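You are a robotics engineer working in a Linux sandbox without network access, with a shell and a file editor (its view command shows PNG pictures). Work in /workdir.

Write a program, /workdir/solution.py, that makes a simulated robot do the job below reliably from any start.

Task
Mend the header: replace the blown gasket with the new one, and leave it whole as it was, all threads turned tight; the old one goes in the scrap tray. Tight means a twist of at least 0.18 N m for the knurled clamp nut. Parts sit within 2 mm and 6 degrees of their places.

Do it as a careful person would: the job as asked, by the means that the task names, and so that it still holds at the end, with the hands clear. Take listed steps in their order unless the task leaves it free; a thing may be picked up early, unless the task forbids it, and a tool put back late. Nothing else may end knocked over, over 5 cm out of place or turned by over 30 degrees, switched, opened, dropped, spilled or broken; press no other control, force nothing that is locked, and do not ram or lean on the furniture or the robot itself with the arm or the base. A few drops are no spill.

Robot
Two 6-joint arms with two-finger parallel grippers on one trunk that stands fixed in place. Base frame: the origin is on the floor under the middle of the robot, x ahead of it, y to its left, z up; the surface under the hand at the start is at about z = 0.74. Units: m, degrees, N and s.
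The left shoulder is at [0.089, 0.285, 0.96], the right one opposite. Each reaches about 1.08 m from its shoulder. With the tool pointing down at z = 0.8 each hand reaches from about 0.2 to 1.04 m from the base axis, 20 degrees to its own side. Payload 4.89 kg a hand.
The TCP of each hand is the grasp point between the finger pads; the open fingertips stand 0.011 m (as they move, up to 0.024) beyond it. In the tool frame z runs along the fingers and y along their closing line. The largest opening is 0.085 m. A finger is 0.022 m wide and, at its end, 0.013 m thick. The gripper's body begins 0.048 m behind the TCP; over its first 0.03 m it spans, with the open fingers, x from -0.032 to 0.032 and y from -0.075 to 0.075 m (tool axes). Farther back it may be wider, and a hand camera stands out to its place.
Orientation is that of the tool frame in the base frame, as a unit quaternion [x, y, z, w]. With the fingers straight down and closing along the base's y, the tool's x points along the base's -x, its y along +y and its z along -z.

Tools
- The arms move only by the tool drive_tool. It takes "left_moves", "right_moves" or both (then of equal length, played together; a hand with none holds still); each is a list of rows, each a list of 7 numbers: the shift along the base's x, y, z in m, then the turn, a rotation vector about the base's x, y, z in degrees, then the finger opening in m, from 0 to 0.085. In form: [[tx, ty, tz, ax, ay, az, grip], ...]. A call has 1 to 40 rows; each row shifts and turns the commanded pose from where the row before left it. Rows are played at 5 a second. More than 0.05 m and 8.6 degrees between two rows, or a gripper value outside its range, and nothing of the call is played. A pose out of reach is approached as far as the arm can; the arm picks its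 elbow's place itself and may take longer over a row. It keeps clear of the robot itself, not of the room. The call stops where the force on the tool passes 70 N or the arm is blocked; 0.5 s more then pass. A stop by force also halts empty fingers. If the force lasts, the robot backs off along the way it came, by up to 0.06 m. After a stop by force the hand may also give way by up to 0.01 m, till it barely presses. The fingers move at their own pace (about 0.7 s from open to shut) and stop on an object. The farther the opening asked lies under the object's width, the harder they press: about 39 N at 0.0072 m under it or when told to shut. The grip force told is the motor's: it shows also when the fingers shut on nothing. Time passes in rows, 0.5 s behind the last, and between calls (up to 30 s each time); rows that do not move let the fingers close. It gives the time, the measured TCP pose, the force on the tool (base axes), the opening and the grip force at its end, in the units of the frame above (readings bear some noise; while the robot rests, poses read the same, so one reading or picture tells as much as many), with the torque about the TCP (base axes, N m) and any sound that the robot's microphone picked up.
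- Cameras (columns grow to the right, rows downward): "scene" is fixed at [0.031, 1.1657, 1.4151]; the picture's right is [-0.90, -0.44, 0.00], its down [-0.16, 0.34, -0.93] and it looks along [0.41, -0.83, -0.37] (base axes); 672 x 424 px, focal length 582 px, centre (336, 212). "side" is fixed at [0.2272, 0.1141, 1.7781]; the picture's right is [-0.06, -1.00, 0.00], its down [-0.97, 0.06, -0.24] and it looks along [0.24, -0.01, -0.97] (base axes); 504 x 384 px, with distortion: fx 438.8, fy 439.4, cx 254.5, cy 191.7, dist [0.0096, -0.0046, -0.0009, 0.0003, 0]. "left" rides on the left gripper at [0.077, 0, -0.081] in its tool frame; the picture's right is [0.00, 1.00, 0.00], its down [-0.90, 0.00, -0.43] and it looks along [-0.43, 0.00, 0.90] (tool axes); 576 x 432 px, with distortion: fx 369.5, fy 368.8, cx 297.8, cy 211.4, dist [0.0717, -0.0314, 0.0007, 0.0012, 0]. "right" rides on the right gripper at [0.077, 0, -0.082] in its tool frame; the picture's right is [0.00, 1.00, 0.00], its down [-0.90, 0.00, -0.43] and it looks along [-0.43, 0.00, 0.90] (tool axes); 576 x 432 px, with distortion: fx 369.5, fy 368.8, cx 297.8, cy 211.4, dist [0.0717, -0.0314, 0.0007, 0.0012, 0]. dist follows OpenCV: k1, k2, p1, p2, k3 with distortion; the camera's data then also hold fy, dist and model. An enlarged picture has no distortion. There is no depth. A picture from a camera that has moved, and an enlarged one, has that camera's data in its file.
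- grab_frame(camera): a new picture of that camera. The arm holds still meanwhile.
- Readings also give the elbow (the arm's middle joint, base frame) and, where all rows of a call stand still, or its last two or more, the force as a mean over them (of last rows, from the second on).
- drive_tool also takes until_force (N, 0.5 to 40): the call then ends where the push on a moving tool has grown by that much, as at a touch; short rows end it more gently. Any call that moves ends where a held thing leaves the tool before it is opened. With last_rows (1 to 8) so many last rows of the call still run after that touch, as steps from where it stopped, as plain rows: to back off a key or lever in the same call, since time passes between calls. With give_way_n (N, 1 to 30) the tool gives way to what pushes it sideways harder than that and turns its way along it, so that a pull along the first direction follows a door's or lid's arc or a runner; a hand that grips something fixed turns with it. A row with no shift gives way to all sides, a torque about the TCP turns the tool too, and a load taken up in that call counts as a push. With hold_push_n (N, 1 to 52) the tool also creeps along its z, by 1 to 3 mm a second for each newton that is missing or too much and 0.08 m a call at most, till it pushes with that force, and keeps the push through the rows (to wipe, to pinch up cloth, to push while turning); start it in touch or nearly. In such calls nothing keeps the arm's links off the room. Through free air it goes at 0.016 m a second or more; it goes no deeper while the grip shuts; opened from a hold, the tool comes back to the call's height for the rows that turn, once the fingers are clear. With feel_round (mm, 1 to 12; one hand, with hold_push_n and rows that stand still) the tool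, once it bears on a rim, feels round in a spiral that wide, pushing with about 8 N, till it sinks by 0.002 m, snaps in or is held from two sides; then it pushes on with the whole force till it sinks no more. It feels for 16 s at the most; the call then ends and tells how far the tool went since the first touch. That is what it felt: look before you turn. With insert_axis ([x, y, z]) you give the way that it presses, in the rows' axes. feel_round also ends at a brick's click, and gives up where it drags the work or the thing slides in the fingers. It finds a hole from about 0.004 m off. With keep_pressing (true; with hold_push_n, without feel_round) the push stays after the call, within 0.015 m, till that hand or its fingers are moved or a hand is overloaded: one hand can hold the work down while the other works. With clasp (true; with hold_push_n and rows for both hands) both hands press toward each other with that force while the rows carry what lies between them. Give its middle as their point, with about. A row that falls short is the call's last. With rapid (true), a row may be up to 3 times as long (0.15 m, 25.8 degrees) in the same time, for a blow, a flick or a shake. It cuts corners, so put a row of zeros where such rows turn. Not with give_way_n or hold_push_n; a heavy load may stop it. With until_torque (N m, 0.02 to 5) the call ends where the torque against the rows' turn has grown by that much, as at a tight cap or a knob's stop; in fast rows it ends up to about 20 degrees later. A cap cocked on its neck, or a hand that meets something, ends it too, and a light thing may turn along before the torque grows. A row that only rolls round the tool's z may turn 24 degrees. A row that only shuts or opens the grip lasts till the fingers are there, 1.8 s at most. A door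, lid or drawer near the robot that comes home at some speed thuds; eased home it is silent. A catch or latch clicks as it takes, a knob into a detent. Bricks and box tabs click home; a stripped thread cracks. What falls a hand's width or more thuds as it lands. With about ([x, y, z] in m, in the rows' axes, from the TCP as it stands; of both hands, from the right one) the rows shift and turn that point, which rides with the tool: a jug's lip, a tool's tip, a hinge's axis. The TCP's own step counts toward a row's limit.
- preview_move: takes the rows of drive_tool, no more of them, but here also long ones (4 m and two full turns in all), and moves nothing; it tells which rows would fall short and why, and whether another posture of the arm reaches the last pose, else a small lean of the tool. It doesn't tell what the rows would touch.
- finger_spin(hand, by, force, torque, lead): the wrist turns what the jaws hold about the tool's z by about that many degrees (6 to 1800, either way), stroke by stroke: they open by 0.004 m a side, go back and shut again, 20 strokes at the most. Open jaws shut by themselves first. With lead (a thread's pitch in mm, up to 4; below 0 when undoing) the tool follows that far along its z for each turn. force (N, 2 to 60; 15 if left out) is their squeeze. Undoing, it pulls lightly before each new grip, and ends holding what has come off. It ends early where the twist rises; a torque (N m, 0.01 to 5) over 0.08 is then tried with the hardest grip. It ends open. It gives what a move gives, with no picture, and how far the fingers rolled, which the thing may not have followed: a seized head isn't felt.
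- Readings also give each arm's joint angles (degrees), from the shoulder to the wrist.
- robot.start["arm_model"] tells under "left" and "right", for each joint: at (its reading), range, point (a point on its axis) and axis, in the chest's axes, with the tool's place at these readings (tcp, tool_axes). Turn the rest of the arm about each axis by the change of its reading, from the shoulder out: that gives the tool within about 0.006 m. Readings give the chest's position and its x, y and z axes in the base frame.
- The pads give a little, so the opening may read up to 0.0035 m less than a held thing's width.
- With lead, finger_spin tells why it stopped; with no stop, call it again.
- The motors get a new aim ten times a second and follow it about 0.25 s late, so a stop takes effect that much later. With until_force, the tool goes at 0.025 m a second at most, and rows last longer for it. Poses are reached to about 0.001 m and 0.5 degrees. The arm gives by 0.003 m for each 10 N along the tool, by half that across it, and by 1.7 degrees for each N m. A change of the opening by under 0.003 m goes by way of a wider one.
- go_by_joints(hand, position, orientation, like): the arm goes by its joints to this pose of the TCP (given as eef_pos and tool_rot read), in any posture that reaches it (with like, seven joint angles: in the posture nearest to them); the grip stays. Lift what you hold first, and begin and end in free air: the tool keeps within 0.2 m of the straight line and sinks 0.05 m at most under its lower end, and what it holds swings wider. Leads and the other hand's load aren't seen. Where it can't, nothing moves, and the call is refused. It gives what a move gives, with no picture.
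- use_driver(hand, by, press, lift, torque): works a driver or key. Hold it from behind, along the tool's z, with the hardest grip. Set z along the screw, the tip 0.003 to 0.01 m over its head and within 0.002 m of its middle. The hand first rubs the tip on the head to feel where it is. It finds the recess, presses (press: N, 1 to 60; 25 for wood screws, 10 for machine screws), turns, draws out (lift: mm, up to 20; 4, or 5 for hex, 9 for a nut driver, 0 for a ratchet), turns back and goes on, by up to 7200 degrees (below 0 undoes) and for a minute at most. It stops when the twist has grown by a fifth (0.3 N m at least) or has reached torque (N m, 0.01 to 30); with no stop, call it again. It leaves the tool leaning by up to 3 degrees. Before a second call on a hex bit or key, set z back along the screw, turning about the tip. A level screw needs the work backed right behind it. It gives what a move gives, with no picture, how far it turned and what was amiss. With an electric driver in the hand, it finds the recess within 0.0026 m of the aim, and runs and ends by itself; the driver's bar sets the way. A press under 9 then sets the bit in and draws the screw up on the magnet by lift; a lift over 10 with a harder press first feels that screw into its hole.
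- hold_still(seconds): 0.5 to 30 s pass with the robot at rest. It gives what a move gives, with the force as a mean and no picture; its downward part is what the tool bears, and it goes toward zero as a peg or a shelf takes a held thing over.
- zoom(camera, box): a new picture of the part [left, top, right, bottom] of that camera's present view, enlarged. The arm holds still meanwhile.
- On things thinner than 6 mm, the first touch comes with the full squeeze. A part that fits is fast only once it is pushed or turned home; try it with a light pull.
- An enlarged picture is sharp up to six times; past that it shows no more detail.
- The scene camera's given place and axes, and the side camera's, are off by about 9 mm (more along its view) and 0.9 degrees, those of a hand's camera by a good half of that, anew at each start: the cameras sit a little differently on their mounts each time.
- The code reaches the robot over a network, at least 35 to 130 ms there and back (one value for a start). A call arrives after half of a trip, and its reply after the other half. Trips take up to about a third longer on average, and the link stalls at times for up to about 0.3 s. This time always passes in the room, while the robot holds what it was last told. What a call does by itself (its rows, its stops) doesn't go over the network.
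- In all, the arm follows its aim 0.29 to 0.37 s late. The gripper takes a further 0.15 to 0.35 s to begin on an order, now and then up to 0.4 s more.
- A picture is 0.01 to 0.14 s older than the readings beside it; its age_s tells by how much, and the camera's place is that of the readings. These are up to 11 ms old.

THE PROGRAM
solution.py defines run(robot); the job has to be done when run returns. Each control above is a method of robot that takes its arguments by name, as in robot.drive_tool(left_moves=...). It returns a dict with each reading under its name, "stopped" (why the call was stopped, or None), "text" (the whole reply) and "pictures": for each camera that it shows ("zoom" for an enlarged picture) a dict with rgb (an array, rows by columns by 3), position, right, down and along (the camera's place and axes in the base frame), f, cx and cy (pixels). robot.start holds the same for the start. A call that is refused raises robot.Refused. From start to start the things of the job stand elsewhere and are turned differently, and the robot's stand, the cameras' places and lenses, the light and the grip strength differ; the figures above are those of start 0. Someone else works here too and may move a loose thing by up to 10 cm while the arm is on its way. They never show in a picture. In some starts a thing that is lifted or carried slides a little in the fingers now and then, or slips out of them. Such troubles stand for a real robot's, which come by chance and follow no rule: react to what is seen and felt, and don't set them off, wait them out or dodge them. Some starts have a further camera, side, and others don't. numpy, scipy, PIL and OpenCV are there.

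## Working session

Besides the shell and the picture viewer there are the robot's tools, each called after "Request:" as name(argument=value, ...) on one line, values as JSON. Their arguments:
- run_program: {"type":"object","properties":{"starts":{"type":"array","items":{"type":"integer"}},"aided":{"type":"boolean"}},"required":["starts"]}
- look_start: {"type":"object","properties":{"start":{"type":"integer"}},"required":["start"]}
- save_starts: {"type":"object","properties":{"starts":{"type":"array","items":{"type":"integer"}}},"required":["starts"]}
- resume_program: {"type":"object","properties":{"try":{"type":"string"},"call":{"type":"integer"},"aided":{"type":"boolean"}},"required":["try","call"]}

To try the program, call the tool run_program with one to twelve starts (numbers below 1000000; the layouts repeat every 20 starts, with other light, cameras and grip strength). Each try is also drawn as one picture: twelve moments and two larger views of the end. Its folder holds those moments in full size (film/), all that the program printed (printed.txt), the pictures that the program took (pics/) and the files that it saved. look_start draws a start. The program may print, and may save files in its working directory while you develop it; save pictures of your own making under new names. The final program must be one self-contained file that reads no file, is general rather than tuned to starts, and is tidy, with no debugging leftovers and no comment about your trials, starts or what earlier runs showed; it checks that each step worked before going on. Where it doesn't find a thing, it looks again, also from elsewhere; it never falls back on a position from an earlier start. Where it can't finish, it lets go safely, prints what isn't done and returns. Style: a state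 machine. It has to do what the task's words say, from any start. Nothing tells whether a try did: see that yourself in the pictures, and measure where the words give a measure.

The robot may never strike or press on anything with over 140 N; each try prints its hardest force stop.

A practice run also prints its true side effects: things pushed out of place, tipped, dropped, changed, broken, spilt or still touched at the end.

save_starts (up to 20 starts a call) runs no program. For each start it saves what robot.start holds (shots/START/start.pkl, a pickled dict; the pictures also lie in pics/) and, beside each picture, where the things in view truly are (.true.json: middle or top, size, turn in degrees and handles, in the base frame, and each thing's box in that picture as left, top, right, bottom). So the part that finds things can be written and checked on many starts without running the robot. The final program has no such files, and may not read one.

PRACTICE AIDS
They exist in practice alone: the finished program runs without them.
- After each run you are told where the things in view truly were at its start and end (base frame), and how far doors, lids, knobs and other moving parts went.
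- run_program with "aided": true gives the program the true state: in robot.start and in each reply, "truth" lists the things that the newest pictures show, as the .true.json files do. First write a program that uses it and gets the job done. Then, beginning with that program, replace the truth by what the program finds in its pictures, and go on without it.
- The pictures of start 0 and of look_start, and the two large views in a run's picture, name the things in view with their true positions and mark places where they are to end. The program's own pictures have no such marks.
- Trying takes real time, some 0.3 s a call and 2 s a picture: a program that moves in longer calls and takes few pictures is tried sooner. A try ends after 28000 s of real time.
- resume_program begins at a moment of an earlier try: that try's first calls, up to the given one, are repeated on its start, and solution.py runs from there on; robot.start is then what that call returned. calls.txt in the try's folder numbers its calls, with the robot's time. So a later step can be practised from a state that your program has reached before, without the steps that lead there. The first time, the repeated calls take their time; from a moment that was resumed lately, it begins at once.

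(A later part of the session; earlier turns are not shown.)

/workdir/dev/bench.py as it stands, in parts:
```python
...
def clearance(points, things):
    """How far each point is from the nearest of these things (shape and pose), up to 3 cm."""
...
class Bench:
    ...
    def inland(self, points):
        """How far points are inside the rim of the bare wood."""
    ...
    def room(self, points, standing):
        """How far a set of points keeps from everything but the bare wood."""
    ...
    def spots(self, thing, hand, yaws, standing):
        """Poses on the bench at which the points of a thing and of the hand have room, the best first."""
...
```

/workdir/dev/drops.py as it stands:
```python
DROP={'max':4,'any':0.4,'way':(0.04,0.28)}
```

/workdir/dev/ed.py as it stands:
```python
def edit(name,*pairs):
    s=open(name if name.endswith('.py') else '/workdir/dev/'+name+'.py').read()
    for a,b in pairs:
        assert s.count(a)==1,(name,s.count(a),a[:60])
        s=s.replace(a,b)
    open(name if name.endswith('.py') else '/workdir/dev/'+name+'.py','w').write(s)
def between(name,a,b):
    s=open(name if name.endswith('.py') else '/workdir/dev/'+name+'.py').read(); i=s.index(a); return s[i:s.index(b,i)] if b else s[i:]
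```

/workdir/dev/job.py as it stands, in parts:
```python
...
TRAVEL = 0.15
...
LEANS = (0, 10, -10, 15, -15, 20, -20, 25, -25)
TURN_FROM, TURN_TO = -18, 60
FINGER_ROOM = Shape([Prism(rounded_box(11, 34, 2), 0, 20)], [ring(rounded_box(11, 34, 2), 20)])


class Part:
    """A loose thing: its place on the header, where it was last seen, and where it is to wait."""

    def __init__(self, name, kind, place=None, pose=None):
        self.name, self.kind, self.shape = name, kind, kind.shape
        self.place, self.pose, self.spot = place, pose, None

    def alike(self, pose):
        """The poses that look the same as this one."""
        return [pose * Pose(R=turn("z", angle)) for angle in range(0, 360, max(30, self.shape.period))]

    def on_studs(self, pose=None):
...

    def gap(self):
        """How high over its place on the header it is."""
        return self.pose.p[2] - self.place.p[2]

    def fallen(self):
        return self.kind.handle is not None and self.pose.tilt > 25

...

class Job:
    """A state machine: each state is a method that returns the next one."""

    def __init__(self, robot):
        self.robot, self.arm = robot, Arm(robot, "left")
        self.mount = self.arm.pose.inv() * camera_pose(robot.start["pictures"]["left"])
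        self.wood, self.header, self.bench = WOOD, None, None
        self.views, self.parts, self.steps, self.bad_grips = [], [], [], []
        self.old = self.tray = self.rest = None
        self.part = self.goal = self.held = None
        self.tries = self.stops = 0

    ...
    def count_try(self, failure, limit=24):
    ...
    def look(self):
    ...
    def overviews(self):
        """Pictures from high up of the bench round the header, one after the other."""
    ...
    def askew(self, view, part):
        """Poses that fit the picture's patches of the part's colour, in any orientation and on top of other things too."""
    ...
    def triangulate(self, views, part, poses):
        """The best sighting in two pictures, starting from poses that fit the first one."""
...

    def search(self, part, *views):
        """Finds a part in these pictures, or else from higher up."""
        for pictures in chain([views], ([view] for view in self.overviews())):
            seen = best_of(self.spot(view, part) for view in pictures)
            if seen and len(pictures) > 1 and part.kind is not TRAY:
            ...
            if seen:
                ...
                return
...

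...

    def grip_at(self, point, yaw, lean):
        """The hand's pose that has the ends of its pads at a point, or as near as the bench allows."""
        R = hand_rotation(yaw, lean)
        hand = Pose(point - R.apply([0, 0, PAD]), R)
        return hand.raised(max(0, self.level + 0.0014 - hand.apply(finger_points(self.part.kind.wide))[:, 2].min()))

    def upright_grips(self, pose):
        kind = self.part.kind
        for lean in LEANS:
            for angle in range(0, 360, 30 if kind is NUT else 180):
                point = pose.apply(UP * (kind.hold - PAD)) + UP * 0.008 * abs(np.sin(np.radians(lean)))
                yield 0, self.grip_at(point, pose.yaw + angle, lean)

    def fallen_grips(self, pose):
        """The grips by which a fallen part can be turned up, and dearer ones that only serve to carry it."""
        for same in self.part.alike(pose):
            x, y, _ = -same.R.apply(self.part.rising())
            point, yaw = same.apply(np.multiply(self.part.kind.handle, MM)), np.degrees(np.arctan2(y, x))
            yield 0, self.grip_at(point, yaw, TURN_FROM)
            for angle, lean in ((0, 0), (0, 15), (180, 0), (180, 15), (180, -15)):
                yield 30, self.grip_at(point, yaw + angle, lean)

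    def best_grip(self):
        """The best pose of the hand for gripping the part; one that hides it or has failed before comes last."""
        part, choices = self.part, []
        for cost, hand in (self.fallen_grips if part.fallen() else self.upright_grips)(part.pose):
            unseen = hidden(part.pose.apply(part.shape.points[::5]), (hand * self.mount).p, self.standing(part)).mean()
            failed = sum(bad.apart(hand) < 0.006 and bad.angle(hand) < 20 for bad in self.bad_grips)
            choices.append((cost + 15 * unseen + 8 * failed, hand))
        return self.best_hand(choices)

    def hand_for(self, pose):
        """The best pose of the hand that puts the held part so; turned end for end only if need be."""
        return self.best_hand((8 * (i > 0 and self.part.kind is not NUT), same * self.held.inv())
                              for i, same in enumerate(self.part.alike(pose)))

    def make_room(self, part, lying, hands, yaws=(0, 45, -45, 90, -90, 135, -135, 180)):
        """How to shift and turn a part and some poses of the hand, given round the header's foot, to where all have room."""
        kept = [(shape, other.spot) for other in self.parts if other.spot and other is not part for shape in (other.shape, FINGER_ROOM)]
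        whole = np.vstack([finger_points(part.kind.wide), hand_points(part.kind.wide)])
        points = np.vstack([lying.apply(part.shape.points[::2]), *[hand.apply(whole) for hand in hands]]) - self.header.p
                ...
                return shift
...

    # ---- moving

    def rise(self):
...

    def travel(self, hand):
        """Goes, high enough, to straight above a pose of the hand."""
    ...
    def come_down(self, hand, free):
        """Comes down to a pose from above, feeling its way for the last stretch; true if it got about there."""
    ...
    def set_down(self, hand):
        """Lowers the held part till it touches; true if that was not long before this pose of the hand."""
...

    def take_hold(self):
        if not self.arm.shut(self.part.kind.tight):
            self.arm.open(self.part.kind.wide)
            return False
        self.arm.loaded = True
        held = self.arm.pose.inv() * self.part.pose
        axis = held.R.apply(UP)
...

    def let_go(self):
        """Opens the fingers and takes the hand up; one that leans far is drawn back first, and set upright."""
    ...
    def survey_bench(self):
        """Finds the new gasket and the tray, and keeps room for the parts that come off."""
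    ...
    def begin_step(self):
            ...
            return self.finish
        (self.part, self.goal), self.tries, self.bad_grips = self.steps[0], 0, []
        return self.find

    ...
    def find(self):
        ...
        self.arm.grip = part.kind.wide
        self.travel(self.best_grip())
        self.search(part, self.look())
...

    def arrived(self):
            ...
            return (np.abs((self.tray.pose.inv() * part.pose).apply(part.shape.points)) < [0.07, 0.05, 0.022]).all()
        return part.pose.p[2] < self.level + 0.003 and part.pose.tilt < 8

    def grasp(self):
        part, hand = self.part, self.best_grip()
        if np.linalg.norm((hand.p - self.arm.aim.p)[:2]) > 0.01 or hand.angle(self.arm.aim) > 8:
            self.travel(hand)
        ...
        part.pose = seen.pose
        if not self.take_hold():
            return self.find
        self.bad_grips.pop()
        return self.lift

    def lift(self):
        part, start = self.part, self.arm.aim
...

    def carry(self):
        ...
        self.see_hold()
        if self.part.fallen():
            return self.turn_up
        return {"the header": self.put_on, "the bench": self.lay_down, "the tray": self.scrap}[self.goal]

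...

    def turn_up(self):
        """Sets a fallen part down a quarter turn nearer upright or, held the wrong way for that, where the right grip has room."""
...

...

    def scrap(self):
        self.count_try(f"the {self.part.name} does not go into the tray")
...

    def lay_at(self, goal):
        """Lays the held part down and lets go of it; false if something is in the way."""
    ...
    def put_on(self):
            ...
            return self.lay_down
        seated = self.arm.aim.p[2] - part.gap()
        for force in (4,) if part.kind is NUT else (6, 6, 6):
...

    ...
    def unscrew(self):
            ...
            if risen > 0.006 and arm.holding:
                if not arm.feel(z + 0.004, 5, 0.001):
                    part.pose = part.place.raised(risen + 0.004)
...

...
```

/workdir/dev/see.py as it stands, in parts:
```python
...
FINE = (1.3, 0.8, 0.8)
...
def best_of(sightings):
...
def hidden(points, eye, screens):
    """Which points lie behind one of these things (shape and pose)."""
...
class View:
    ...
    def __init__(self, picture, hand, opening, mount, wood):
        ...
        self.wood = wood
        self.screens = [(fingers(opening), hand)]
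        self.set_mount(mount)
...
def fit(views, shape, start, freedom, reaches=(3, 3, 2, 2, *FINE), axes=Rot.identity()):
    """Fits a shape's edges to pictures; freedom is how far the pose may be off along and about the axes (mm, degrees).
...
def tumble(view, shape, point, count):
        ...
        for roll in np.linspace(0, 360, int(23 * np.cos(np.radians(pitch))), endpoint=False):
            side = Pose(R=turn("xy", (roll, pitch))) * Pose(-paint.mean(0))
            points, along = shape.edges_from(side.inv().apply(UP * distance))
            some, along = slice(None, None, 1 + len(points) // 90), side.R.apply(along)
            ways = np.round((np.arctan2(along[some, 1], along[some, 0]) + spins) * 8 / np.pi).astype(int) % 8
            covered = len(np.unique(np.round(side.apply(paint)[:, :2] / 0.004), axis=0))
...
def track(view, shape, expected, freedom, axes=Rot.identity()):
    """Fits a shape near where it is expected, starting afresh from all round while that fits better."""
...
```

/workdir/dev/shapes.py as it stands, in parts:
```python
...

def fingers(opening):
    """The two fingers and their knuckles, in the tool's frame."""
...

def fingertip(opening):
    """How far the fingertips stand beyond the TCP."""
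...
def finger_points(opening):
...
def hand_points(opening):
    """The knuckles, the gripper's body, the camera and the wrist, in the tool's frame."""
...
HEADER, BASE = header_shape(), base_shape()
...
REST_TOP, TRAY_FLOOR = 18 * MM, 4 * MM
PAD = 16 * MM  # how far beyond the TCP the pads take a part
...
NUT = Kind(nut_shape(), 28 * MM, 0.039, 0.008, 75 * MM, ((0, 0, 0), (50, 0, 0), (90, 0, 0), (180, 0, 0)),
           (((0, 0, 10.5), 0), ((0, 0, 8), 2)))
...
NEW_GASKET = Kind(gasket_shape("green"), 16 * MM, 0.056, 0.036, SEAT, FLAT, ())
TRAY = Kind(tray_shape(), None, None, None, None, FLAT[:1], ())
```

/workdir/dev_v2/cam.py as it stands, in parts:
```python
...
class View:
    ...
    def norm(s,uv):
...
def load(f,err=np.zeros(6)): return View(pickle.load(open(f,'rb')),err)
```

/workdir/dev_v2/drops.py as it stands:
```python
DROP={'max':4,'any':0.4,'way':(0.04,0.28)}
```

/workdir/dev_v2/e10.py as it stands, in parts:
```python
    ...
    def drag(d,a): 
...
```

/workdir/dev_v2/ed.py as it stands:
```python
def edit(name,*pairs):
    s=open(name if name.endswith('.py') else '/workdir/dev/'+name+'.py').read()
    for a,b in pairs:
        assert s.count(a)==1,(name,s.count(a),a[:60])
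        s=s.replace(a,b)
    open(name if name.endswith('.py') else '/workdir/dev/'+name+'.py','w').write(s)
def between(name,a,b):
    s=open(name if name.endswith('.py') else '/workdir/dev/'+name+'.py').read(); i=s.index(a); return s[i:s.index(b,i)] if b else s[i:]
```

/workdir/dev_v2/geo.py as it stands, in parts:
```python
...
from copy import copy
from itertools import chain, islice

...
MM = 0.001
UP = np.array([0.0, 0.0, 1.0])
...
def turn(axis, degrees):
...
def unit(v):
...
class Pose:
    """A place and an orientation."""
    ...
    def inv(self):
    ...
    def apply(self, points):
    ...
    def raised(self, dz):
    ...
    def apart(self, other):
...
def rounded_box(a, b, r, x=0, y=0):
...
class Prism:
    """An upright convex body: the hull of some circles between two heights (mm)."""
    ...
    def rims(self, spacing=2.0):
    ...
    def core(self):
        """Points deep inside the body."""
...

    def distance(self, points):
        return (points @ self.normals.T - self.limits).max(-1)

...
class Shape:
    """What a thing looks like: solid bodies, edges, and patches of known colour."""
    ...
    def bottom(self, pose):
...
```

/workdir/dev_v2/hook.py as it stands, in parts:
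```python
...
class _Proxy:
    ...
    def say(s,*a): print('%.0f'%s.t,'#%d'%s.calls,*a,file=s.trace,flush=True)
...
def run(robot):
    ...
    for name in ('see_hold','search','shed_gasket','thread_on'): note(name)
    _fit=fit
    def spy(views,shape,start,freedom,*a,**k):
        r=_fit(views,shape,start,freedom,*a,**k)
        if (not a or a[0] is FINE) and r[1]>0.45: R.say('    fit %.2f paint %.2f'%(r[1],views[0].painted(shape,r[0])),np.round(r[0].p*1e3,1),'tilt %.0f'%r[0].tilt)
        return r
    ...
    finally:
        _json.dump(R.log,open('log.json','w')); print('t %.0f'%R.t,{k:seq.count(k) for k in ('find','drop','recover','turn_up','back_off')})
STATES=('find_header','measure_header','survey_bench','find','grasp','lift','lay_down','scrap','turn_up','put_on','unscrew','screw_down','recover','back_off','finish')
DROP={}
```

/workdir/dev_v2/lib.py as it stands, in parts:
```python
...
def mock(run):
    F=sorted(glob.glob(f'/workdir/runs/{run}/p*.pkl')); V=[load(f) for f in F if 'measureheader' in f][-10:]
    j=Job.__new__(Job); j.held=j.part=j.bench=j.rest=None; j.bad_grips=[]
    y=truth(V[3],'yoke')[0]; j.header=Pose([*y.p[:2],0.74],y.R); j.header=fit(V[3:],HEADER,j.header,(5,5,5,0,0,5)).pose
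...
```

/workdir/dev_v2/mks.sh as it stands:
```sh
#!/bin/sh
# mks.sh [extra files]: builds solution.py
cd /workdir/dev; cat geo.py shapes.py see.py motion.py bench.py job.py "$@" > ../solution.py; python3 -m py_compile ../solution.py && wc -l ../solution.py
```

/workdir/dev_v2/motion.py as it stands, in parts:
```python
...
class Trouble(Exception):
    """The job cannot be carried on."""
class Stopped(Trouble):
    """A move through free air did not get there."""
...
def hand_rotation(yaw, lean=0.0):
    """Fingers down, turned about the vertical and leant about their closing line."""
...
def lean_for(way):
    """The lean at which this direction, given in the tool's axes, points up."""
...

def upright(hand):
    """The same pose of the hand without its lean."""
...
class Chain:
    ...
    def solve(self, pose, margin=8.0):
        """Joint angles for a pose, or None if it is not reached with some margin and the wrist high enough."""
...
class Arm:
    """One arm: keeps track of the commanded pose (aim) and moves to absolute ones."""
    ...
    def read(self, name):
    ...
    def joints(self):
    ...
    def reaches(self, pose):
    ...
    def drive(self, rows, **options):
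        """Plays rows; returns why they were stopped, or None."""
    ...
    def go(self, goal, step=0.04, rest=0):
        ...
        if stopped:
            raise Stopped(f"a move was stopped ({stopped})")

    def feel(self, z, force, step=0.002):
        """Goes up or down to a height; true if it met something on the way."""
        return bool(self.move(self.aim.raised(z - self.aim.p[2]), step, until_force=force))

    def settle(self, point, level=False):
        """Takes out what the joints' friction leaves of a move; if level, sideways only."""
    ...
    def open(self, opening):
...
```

```bash
cd /workdir/dev; python3 - <<'E'
from ed import *
edit('see',
("Pose(-paint.mean(0))","Pose(-(2 * paint.mean(0) + shape.middle) / 3)"),
('''            some, along = slice(None, None, 1 + len(points) // 90), side.R.apply(along)
''','''            if len(points) < 0.15 * len(shape.edges):
                continue
            some, along = slice(None, None, 1 + len(points) // 90), side.R.apply(along)
'''),
("[(fingers(opening), hand)]","[(gripper(opening), hand)]"))
edit('shapes',
(between('shapes','def fingers(opening):','def fingertip('),
'''def gripper(opening):
    """The two fingers, their knuckles and the palm, in the tool's frame."""
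    side, tip = opening / MM / 2, fingertip(opening) / MM
    bodies = [Prism(rounded_box(a, b, 1, y=way * (side + b + gap)), low, high) for way in (-1, 1)
              for a, b, gap, low, high in ((11, 6.5, 0, -30, tip), (19, 22, 3, -70, tip - 48))]
    bodies.append(Prism(rounded_box(32, 45, 1), -78, -48))
    return Shape(bodies, [body.rims(8) for body in bodies])


'''))
edit('geo',
('''    def distance(self, points):
        return np.min(''','''    def top(self, pose):
        return pose.apply(self.points)[:, 2].max()

    def distance(self, points):
        return np.min('''))
edit('motion',
('''def upright(hand):''','''def lean_of(hand):
    return lean_for(hand.R.inv().apply(UP))


def upright(hand):'''),
('''            raise Stopped(f"a move was stopped ({stopped})")
''','''            raise Stopped(f"a move was stopped ({stopped})")
        if rest > 1:
            self.aim = Pose(self.pose.p, self.aim.R)
'''),
("self.aim.raised(z - self.aim.p[2]), step, until_force=force","self.aim.raised(z - self.pose.p[2]), step, until_force=force"),
('''    def settle(self''','''    def wipe(self, way, force):
        """Moves level while it keeps pressing on what it touches."""
        n = int(np.linalg.norm(way) / 0.002)
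        self.drive([[*way / n, 0, 0, 0, self.grip]] * n, hold_push_n=force)
        self.aim = self.pose

    def settle(self'''))
edit('job',
('''TURN_FROM, TURN_TO = -18, 60
''','''LEAN_RANGE, TIPPING = (-25, 60), 68
CRAMPED = 1000
'''),
('''

class Part:''','''
# A pose of the hand, how dear it is, and what a part gripped so is fit for: "work", to "turn" it up, or only to "shift" it.
Grip = namedtuple("Grip", "cost hand use", defaults=["work"])


def righting_lean(held):
    """The lean of the hand that brings a part held so nearest to upright."""
    return np.clip((lean_for(held.R.apply(UP)) + 90) % 360 - 90, *LEAN_RANGE)


class Part:'''),
(between('job','\n    def fallen(self):','\n\nclass Job'),''),
("self.part = self.goal = self.held = None","self.part = self.goal = self.held = self.use = None"),
(between('job','    def search(self','    def grip_at('),
'''    def spot_askew(self, view, part):
        """A sighting of a part that lies anyhow, made sure of by a second look from well aside."""
        poses = self.askew(view, part)
        if not poses:
            return None
        middle, choices = poses[0].apply(part.shape.middle), []
        for yaw in range(0, 360, 30):
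            hand = self.aloft(Pose(middle, hand_rotation(yaw)))
            alike = unit((hand * self.mount).p - middle) @ unit(view.eye - middle)
            choices.append(Grip(40 * self.unseen(poses[0], hand) + 300 * max(0, alike - 0.87), hand))
        self.travel(self.best_hand(choices).hand)
        return self.triangulate([view, self.look()], part, poses)

    def search(self, part, *views):
        """Finds a part in these pictures, or else from higher up."""
        for pictures in chain([views], ([view] for view in self.overviews())):
            seen = best_of(self.spot(view, part) for view in pictures)
            if seen and len(pictures) > 1 and part.kind is not TRAY:
                seen = fit(pictures, part.shape, seen.pose, (8, 8, 8, 0.5, 0.5, 4), (6, 5, 4, 3, 2, *FINE))
            if part is self.part and not (seen and (seen.support > 0.65 or part.as_expected(seen.pose))):
                seen = self.spot_askew(pictures[0], part) or seen
            if seen:
                part.pose = min(part.alike(seen.pose), key=(part.pose or self.header).angle)
                if part.kind is NEW_GASKET and abs(part.pose.p[2] - self.level - REST_TOP) < 0.005 and part.pose.tilt < 4:
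                    self.rest = Pose([*part.pose.p[:2], self.level], turn("z", part.pose.yaw))
                return
        raise Trouble(f"the {part.name} is nowhere to be seen")

    def see_hold(self):
        """Measures how the part lies in the fingers now; it may have slid, or swung about their closing line."""
        hand, view, shape = self.arm.pose, self.look(), self.part.shape
        for swing in (0, 20, -20, 40, -40, 60, -60):
            pose, support = track(view, shape, hand * self.held.turned(turn("y", swing), UP * PAD), (6, 1, 6, 4, 6, 4), hand.R)
            clear = support > (0.6 if swing else 0.5)
            if clear:
                self.held = hand.inv() * pose
                break
        self.part.pose = hand * self.held
        return clear

    # ---- choosing poses

    def aloft(self, hand):
        """This pose of the hand at a height at which it and its load clear what stands on the bench."""
        below = max(0.025, -self.part.shape.bottom(Pose(R=hand.R) * self.held) if self.held else 0)
        top = max(shape.top(pose) for shape, pose in self.standing(self.part if self.held else None))
        return hand.raised(max(self.level + TRAVEL, top + 0.012 + below) - hand.p[2])

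    def unseen(self, pose, hand):
        """The share of the part in this pose that other things hide from the camera."""
        return hidden(pose.apply(self.part.shape.points[::5]), (hand * self.mount).p, self.standing(self.part)).mean()

    def best_hand(self, choices, opening=None):
        """Of some poses of the hand: the cheapest that is in reach, has room round it, is upright and needs the least turn."""
        opening = self.part.kind.wide if opening is None else opening
        standing, solid, tips, body = self.standing(self.part), gripper(opening), finger_points(opening), hand_points(opening)
        in_the_way = standing if self.held or not opening else self.standing()
        corners, best = np.vstack([pose.apply(shape.points) for shape, pose in in_the_way]), None
        for cost, hand, use in sorted(choices, key=lambda grip: grip.cost):
            if best and cost >= best.cost:
                break
            q = self.arm.chain.solve(self.aloft(hand))
            if q is None or not self.arm.reaches(hand):
                continue
            cost += 0.2 * (180 - hand.tilt) + 0.01 * abs(q[-1] - self.arm.joints[-1])
            for points, wanted, weight in ((tips, 8, 0.2), (body, 20, 0.07)):
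                cost += weight * max(0, wanted - self.bench.room(hand.apply(points), standing) / MM) ** 2
            cost += CRAMPED * any(min(clearance(at.apply(tips), in_the_way).min(), clearance(corners, [(solid, at)]).min()) < 0
                                  for at in map(hand.raised, (0, 0.015, 0.03)))
            if not best or cost < best.cost:
                best = Grip(cost, hand, use)
        if not best:
            raise Trouble(f"the hand cannot reach where it must for the {self.part.name}")
        return best

'''),
(between('job','    def grip_at(','    # ---- moving'),
'''    def grip_at(self, point, yaw, lean):
        """The hand's pose that has the ends of its pads at a point, or as near as the bench allows."""
        R = hand_rotation(yaw, lean)
        hand = Pose(point - R.apply([0, 0, PAD]), R)
        return hand.raised(max(0, self.level + 0.0014 - hand.apply(finger_points(self.part.kind.wide))[:, 2].min()))

    def working_grips(self, pose):
        """The grips from above by which a part that is about upright goes onto the header."""
        kind = self.part.kind
        edgewise = not kind.handles and not self.part.on_studs(pose) and abs(pose.R.apply([0, 1, 0])[2]) > 0.14
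        for lean in LEANS:
            for angle in range(0, 360, 30 if kind is NUT else 180):
                point = pose.apply(UP * (kind.hold - PAD)) + UP * 0.008 * abs(np.sin(np.radians(lean)))
                hand = self.grip_at(point, pose.yaw + angle, lean)
                yield Grip(0.3 * (180 - (hand.inv() * pose).tilt) + CRAMPED * edgewise, hand)

    def other_grips(self, pose):
        """The grips by which a fallen part can be turned up, and dearer ones that only serve to shift it."""
        for same, (point, axis), lean in product(self.part.alike(pose), self.part.kind.handles, (-25, -18, -11, 0, 15)):
            x, y, z = same.R.as_matrix()[:, axis]
            for yaw in np.degrees(np.arctan2(x, -y)) + np.array([0, 180]) if abs(z) < 0.45 else ():
                hand = self.grip_at(same.apply(np.multiply(point, MM)), yaw, lean)
                held = hand.inv() * same
                turned = Pose(R=hand_rotation(0, righting_lean(held))) * held
                if turned.tilt < 30 or righting_lean(held) - lean > TIPPING and turned.R.apply([0, 1, 0])[2] > 0.9:
                    yield Grip(30 + 0.4 * turned.tilt, hand, "turn")
                else:
                    yield Grip(50 + 0.4 * same.tilt, hand, "shift")

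    def best_grip(self):
        """The best pose of the hand for gripping the part; one that hides it or has failed before comes last."""
        part, choices = self.part, []
        if part.pose.tilt < 25 or not part.kind.handles:
            choices += self.working_grips(part.pose)
        if not part.on_studs():
            choices += self.other_grips(part.pose)
        if part.shape.bottom(part.pose) > self.level + 0.002:
            choices += [Grip(cost + 4, hand.raised(0.004), use) for cost, hand, use in choices]
        return self.best_hand(Grip(cost + 15 * self.unseen(part.pose, hand) + 8 * self.failures(hand), hand, use)
                              for cost, hand, use in choices)

    def failures(self, hand):
        return sum(bad.apart(hand) < 0.006 and bad.angle(hand) < 20 for bad in self.bad_grips)

    def hand_for(self, pose):
        """The best pose of the hand that puts the held part so; turned end for end only if need be."""
        return self.best_hand(Grip(8 * (i > 0 and self.part.kind is not NUT), same * self.held.inv())
                              for i, same in enumerate(self.part.alike(pose))).hand

    def make_room(self, part, lying, hands, yaws=(0, 45, -45, 90, -90, 135, -135, 180), keep=True):
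        """How to shift and turn a part and some poses of the hand, given round the header's foot, to where all have room.

        The spots kept for other parts are left free if that can be done.
        """
        things = self.standing(part if self.held else None) + [(HEADER, self.header)]
        kept = [(shape, other.spot) for other in self.parts if keep and other.spot and other is not part
                for shape in (other.shape, FINGER_ROOM)]
        whole = np.vstack([finger_points(part.kind.wide), hand_points(part.kind.wide)])
        thing, hand = lying.apply(part.shape.points[::2]), np.vstack([hand.apply(whole) for hand in hands])
        for spot in self.bench.spots(thing - self.header.p, hand - self.header.p, yaws, things + kept):
            shift = spot * Pose(-self.header.p)
            if np.hypot(*spot.p[:2]) > 0.27 and all(self.arm.reaches((shift * hand).raised(z)) for hand in hands for z in (0, TRAVEL)):
                return shift
        if kept:
            return self.make_room(part, lying, hands, yaws, False)
        raise Trouble(f"there is no room on the bench for the {part.name}")

'''),
("self.travel(self.best_grip())","self.travel(self.best_grip().hand)"),
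('''        return part.pose.p[2] < self.level + 0.003 and part.pose.tilt < 8
''','''        return part.pose.apart(part.spot) < 0.02 and part.pose.p[2] < self.level + 0.003 and part.pose.tilt < 8
'''),
('''        part, hand = self.part, self.best_grip()
''','''        part, (cost, hand, self.use) = self.part, self.best_grip()
        if not part.on_studs() and (cost > CRAMPED or len(self.bad_grips) > 3):
            return self.drag
'''),
('''    def lift(self):''','''    def drag(self):
        """Slides a part that the fingers cannot get round toward the open bench, with their shut tips pressed on it."""
        part, arm = self.part, self.arm
        points, standing, choices = part.pose.apply(part.shape.points), self.standing(part), []
        ways = [turn("z", angle).apply([0.045, 0, 0]) for angle in range(0, 360, 20)]
        way = max(ways, key=lambda way: sum(min(self.bench.room(moved, standing), self.bench.inland(moved).min())
                                            for moved in (points + way * k for k in (0.25, 0.5, 0.75, 1))))
        for place, yaw, lean in product(part.pose.apply([part.shape.middle, *part.shape.core[::3]]), range(0, 360, 45), (0, 15, -15)):
            near, R = points[np.linalg.norm((points - place)[:, :2], axis=1) < 0.024], hand_rotation(yaw, lean)
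            hand = Pose([*place[:2], near[:, 2].max()] - R.apply([0, 0, fingertip(0)]), R)
            choices.append(Grip(400 * np.linalg.norm(place - points.mean(0)) + 8 * self.failures(hand), hand))
        hand = self.best_hand(choices, 0).hand
        self.bad_grips = [hand]
        arm.open(0)
        self.travel(hand)
        self.come_down(hand.raised(-0.02), 0.04)
        if arm.pose.p[2] > hand.p[2] - 0.018:
            arm.wipe(way, 6)
            part.pose = Pose(part.pose.p + way, part.pose.R)
        self.rise()
        return self.find

    def lift(self):'''),
('''        if self.part.fallen():
            return self.turn_up
''','''        if self.use != "work" or self.held.tilt < 148:
            return self.set_right
'''),
(between('job','    def turn_up(self):','    def scrap('),
'''    def set_right(self):
        """Sets a fallen part down in the open: turned toward upright or, if only held to be shifted, where that can follow."""
        part, lean, hand = self.part, lean_of(self.arm.aim), None
        self.count_try(f"the {part.name} cannot be set upright")
        best = lean if self.use == "shift" else righting_lean(self.held)
        for end in [best] + [end for end in (best - 8, best - 16) if end - lean >= TIPPING]:
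            trial = Pose(R=hand_rotation(0, end))
            points = np.vstack([(trial * self.held).apply(part.shape.points), trial.apply(finger_points(self.arm.read("opening")))])
            trial.p = self.header.p - [*points[:, :2].mean(0), points[:, 2].min()]
            lying = trial * self.held
            hands = [trial] + [grip.hand for grip in sorted(self.other_grips(lying), key=lambda grip: grip.cost)[:self.use == "shift"]]
            with suppress(Trouble):
                hand = self.make_room(part, lying, hands, range(0, 360, 15), False) * trial
                break
        if not hand:
            raise Trouble(f"there is no room on the bench to turn the {part.name} up")
        self.travel(upright(hand))
        self.travel(hand)
        self.set_down(hand)
        self.let_go()
        return self.find

    def lay_down(self):
        part = self.part
        self.count_try(f"the {part.name} cannot be laid down")
        lying = Pose(self.header.p, turn("z", part.pose.yaw))
        part.spot = self.make_room(part, lying, [lying * self.held.inv()]) * lying
        if self.lay_at(part.spot):
            return self.find
        self.bench.blocked.append((FINGER_ROOM, part.spot))
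        return self.lay_down

'''),
('''    def gap(self):''','''    def as_expected(self, pose):
        return self.on_studs(pose) or self.pose.apart(pose) < 0.006 and abs(self.pose.tilt - pose.tilt) < 10

    def gap(self):'''),
("seated = self.arm.aim.p[2] - part.gap()","seated = self.arm.pose.p[2] - part.gap()"),
("if not arm.feel(z + 0.004, 5, 0.001):","if not arm.feel(arm.pose.p[2] + 0.004, 5, 0.001):"),
("self.tries, self.bad_grips = self.steps[0], 0, []","self.tries, self.bad_grips = self.steps[0], 0, []"),
)
edit('geo',("from itertools import chain, islice","from itertools import chain, islice, product"))
edit('hook',("'turn_up','back_off')})","'set_right','drag','back_off')})"),("'scrap','turn_up',","'scrap','set_right','drag',"),
("    _fit=fit\n","""    bg=job.best_grip
    def best_grip():
        g=bg(); R.say('  grip %s cost %.0f yaw %.0f lean %.0f'%(g.use,g.cost,upright(g.hand).yaw-180,lean_of(g.hand)),np.round(g.hand.p*1e3)); return g
    job.best_grip=best_grip
    sa=job.spot_askew
    def spot_askew(v,p):
        r=sa(v,p); R.say('  askew',r and round(r.support,2)); return r
    job.spot_askew=spot_askew
    _fit=fit
"""),("if (not a or a[0] is FINE) and r[1]>0.45:","if (not a or a[0] is FINE) and r[1]>0.45 and len(views)==1:"))
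edit('lib',("j.held=j.part=j.bench=j.rest=None","j.held=j.part=j.bench=j.rest=j.use=None"))
E
grep -n "NUT.tight\|\.tight" job.py motion.py; ./mks.sh hook.py
```

```text
job.py:388:        if not self.arm.shut(self.part.kind.tight):
job.py:675:        return self.arm.still(NUT.wide) + self.arm.roll(degrees, grip=NUT.wide) + self.arm.still(NUT.tight)
job.py:680:        if not self.over_nut(1) or not arm.shut(NUT.tight):
job.py:703:        if left > 0.0008 and arm.shut(NUT.tight):
job.py:718:        return self.end_step if arm.tighten(TIGHT) else self.find
1676 ../solution.py
```

```bash
cd /workdir/dev; python3 - <<'E'
from ed import *
edit('job',
('''    def take_hold(self):
''','''    def take_hold(self, use="work"):
'''),
("        self.arm.loaded = True\n","        self.arm.loaded, self.use = True, use\n"),
("part, (cost, hand, self.use) = self.part","part, (cost, hand, use) = self.part"),
('''        if not self.take_hold():
            return self.find
        self.bad_grips.pop()''','''        if not self.take_hold(use):
            return self.find
        self.bad_grips.pop()'''))
E
cat > t17.py <<'E'
from t10 import *
def job(run):
    j=mock(run); start=pickle.load(open(sorted(glob.glob('/workdir/shots/*/start.pkl'))[0],'rb'))
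    class Rb: pass
    rb=Rb(); rb.start=start; j.arm=Arm(rb,'left'); j.mount=j.views[-1].hand.inv()*Pose(j.views[-1].eye,Rot.from_matrix(j.views[-1].axes)); j.tries=0; j.survey_bench(); return j
def show(j,tag=''):
    t0=time.time(); g=j.best_grip(); print('  %-11s %-6s %s cost %4.0f yaw %4.0f lean %3.0f %.1fs'%(j.part.name,tag,g.use,g.cost,(upright(g.hand).yaw)%360-180,lean_of(g.hand),time.time()-t0),end=''); return g
if __name__=='__main__':
  for run in sys.argv[1:]:
    t0=time.time(); j=job(run); print(run,np.round(j.header.p,3),'%.0fs'%(time.time()-t0))
    for part,goal in j.steps[:-1]:
        j.part=part; g=show(j,goal[4:]); j.held=g.hand.inv()*part.pose
        t0=time.time()
        if goal=='the bench':
            lying=Pose(j.header.p,turn('z',part.pose.yaw)); to=part.spot=j.make_room(part,lying,[lying*j.held.inv()])*lying
        elif goal=='the tray': to=j.tray.pose.raised(0.004)
        else: to=part.place; part.spot=None
        h=j.best_hand(Grip(0,same*j.held.inv()) for same in part.alike(to)); print('  -> %s cost %.0f %.1fs'%(np.round((to.p-j.header.p)*1e3),h.cost,time.time()-t0)); j.held=None; part.pose=to
E
python3 t17.py 024_start18 024_start27 024_start33
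```

```text
024_start18 [0.43 0.17 0.74] 30s
  first nut   bench  work cost    6 yaw  -30 lean   0 0.6s  -> [-140.  -70.    0.] cost 0 2.1s
  second nut  bench  work cost    6 yaw  -30 lean   0 0.9s  -> [-110.   80.    0.] cost 0 2.1s
  yoke        bench  work cost    7 yaw  -90 lean   0 0.2s  -> [  10. -260.    0.] cost 0 2.0s
  casting     bench  work cost    6 yaw  -90 lean   0 0.2s  -> [-150.   10.    0.] cost 1 2.3s
  old gasket  tray   work cost   17 yaw  -90 lean   0 0.8s  -> [-109. -173.    4.] cost 11 0.1s
  new gasket  header work cost    2 yaw   79 lean   0 0.2s  -> [-0. -0. 30.] cost 16 0.1s
  casting     header work cost    1 yaw   45 lean   0 0.2s  -> [-0. -0. 32.] cost 2 0.0s
  yoke        header work cost    0 yaw  -45 lean   0 0.4s  -> [-0. -0. 41.] cost 1 0.1s
  first nut   header work cost    0 yaw  -45 lean   0 1.1s  -> [  0. -35.  75.] cost 1 0.3s
  second nut  header work cost    0 yaw  -15 lean   0 1.1s  -> [-0. 35. 75.] cost 1 0.3s
024_start27 [0.53 0.03 0.74] 28s
  first nut   bench  work cost    6 yaw  -30 lean   0 0.9s  -> [-80. -90.   0.] cost 1 2.3s
  second nut  bench  work cost    6 yaw  -30 lean   0 0.9s  -> [ -40. -130.    0.] cost 0 2.3s
  yoke        bench  work cost    6 yaw  -90 lean   0 0.2s  -> [-150.   70.    0.] cost 1 2.0s
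  casting     bench  work cost    6 yaw  -90 lean   0 0.1s  -> [-120.  -20.    0.] cost 0 2.0s
  old gasket  tray   work cost   16 yaw  -90 lean   0 0.5s  -> [-132. -194.    4.] cost 11 0.0s
  new gasket  header work cost    1 yaw  -98 lean   0 0.1s  -> [-0.  0. 30.] cost 16 0.0s
  casting     header work cost    0 yaw  -45 lean   0 0.1s  -> [-0.  0. 32.] cost 2 0.0s
  yoke        header work cost    1 yaw   45 lean   0 0.3s  -> [-0.  0. 41.] cost 1 0.0s
  first nut   header work cost    1 yaw -105 lean   0 0.7s  -> [  0. -35.  75.] cost 1 0.2s
  second nut  header work cost    0 yaw  -60 lean   0 0.8s  -> [-0. 35. 75.] cost 1 0.2s
024_start33 [0.43 0.07 0.74] 26s
  first nut   bench  work cost    6 yaw  -30 lean   0 1.0s  -> [-100.  -70.    0.] cost 0 2.3s
  second nut  bench  work cost    6 yaw  -30 lean   0 0.9s  -> [-140.   70.    0.] cost 0 2.2s
  yoke        bench  work cost    6 yaw  -90 lean   0 0.2s  -> [  20. -250.    0.] cost 0 2.0s
  casting     bench  work cost    6 yaw  -90 lean   0 0.2s  -> [-160.  -10.    0.] cost 0 2.1s
  old gasket  tray   work cost   15 yaw  -90 lean   0 0.7s  -> [-100. -197.    4.] cost 11 0.1s
  new gasket  header work cost    2 yaw  106 lean   0 0.2s  -> [-0. -0. 30.] cost 16 0.1s
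  casting     header work cost    0 yaw  -90 lean   0 0.2s  -> [-0. -0. 32.] cost 2 0.0s
  yoke        header work cost    0 yaw  -45 lean   0 0.4s  -> [-0. -0. 41.] cost 1 0.1s
  first nut   header work cost    0 yaw  -75 lean   0 1.1s  -> [  0. -35.  75.] cost 1 0.3s
  second nut  header work cost    0 yaw  -45 lean   0 1.1s  -> [-0. 35. 75.] cost 1 0.2s
```

```bash
cd /workdir/dev; ./mks.sh hook.py drops.py
```

```text
1677 ../solution.py
```

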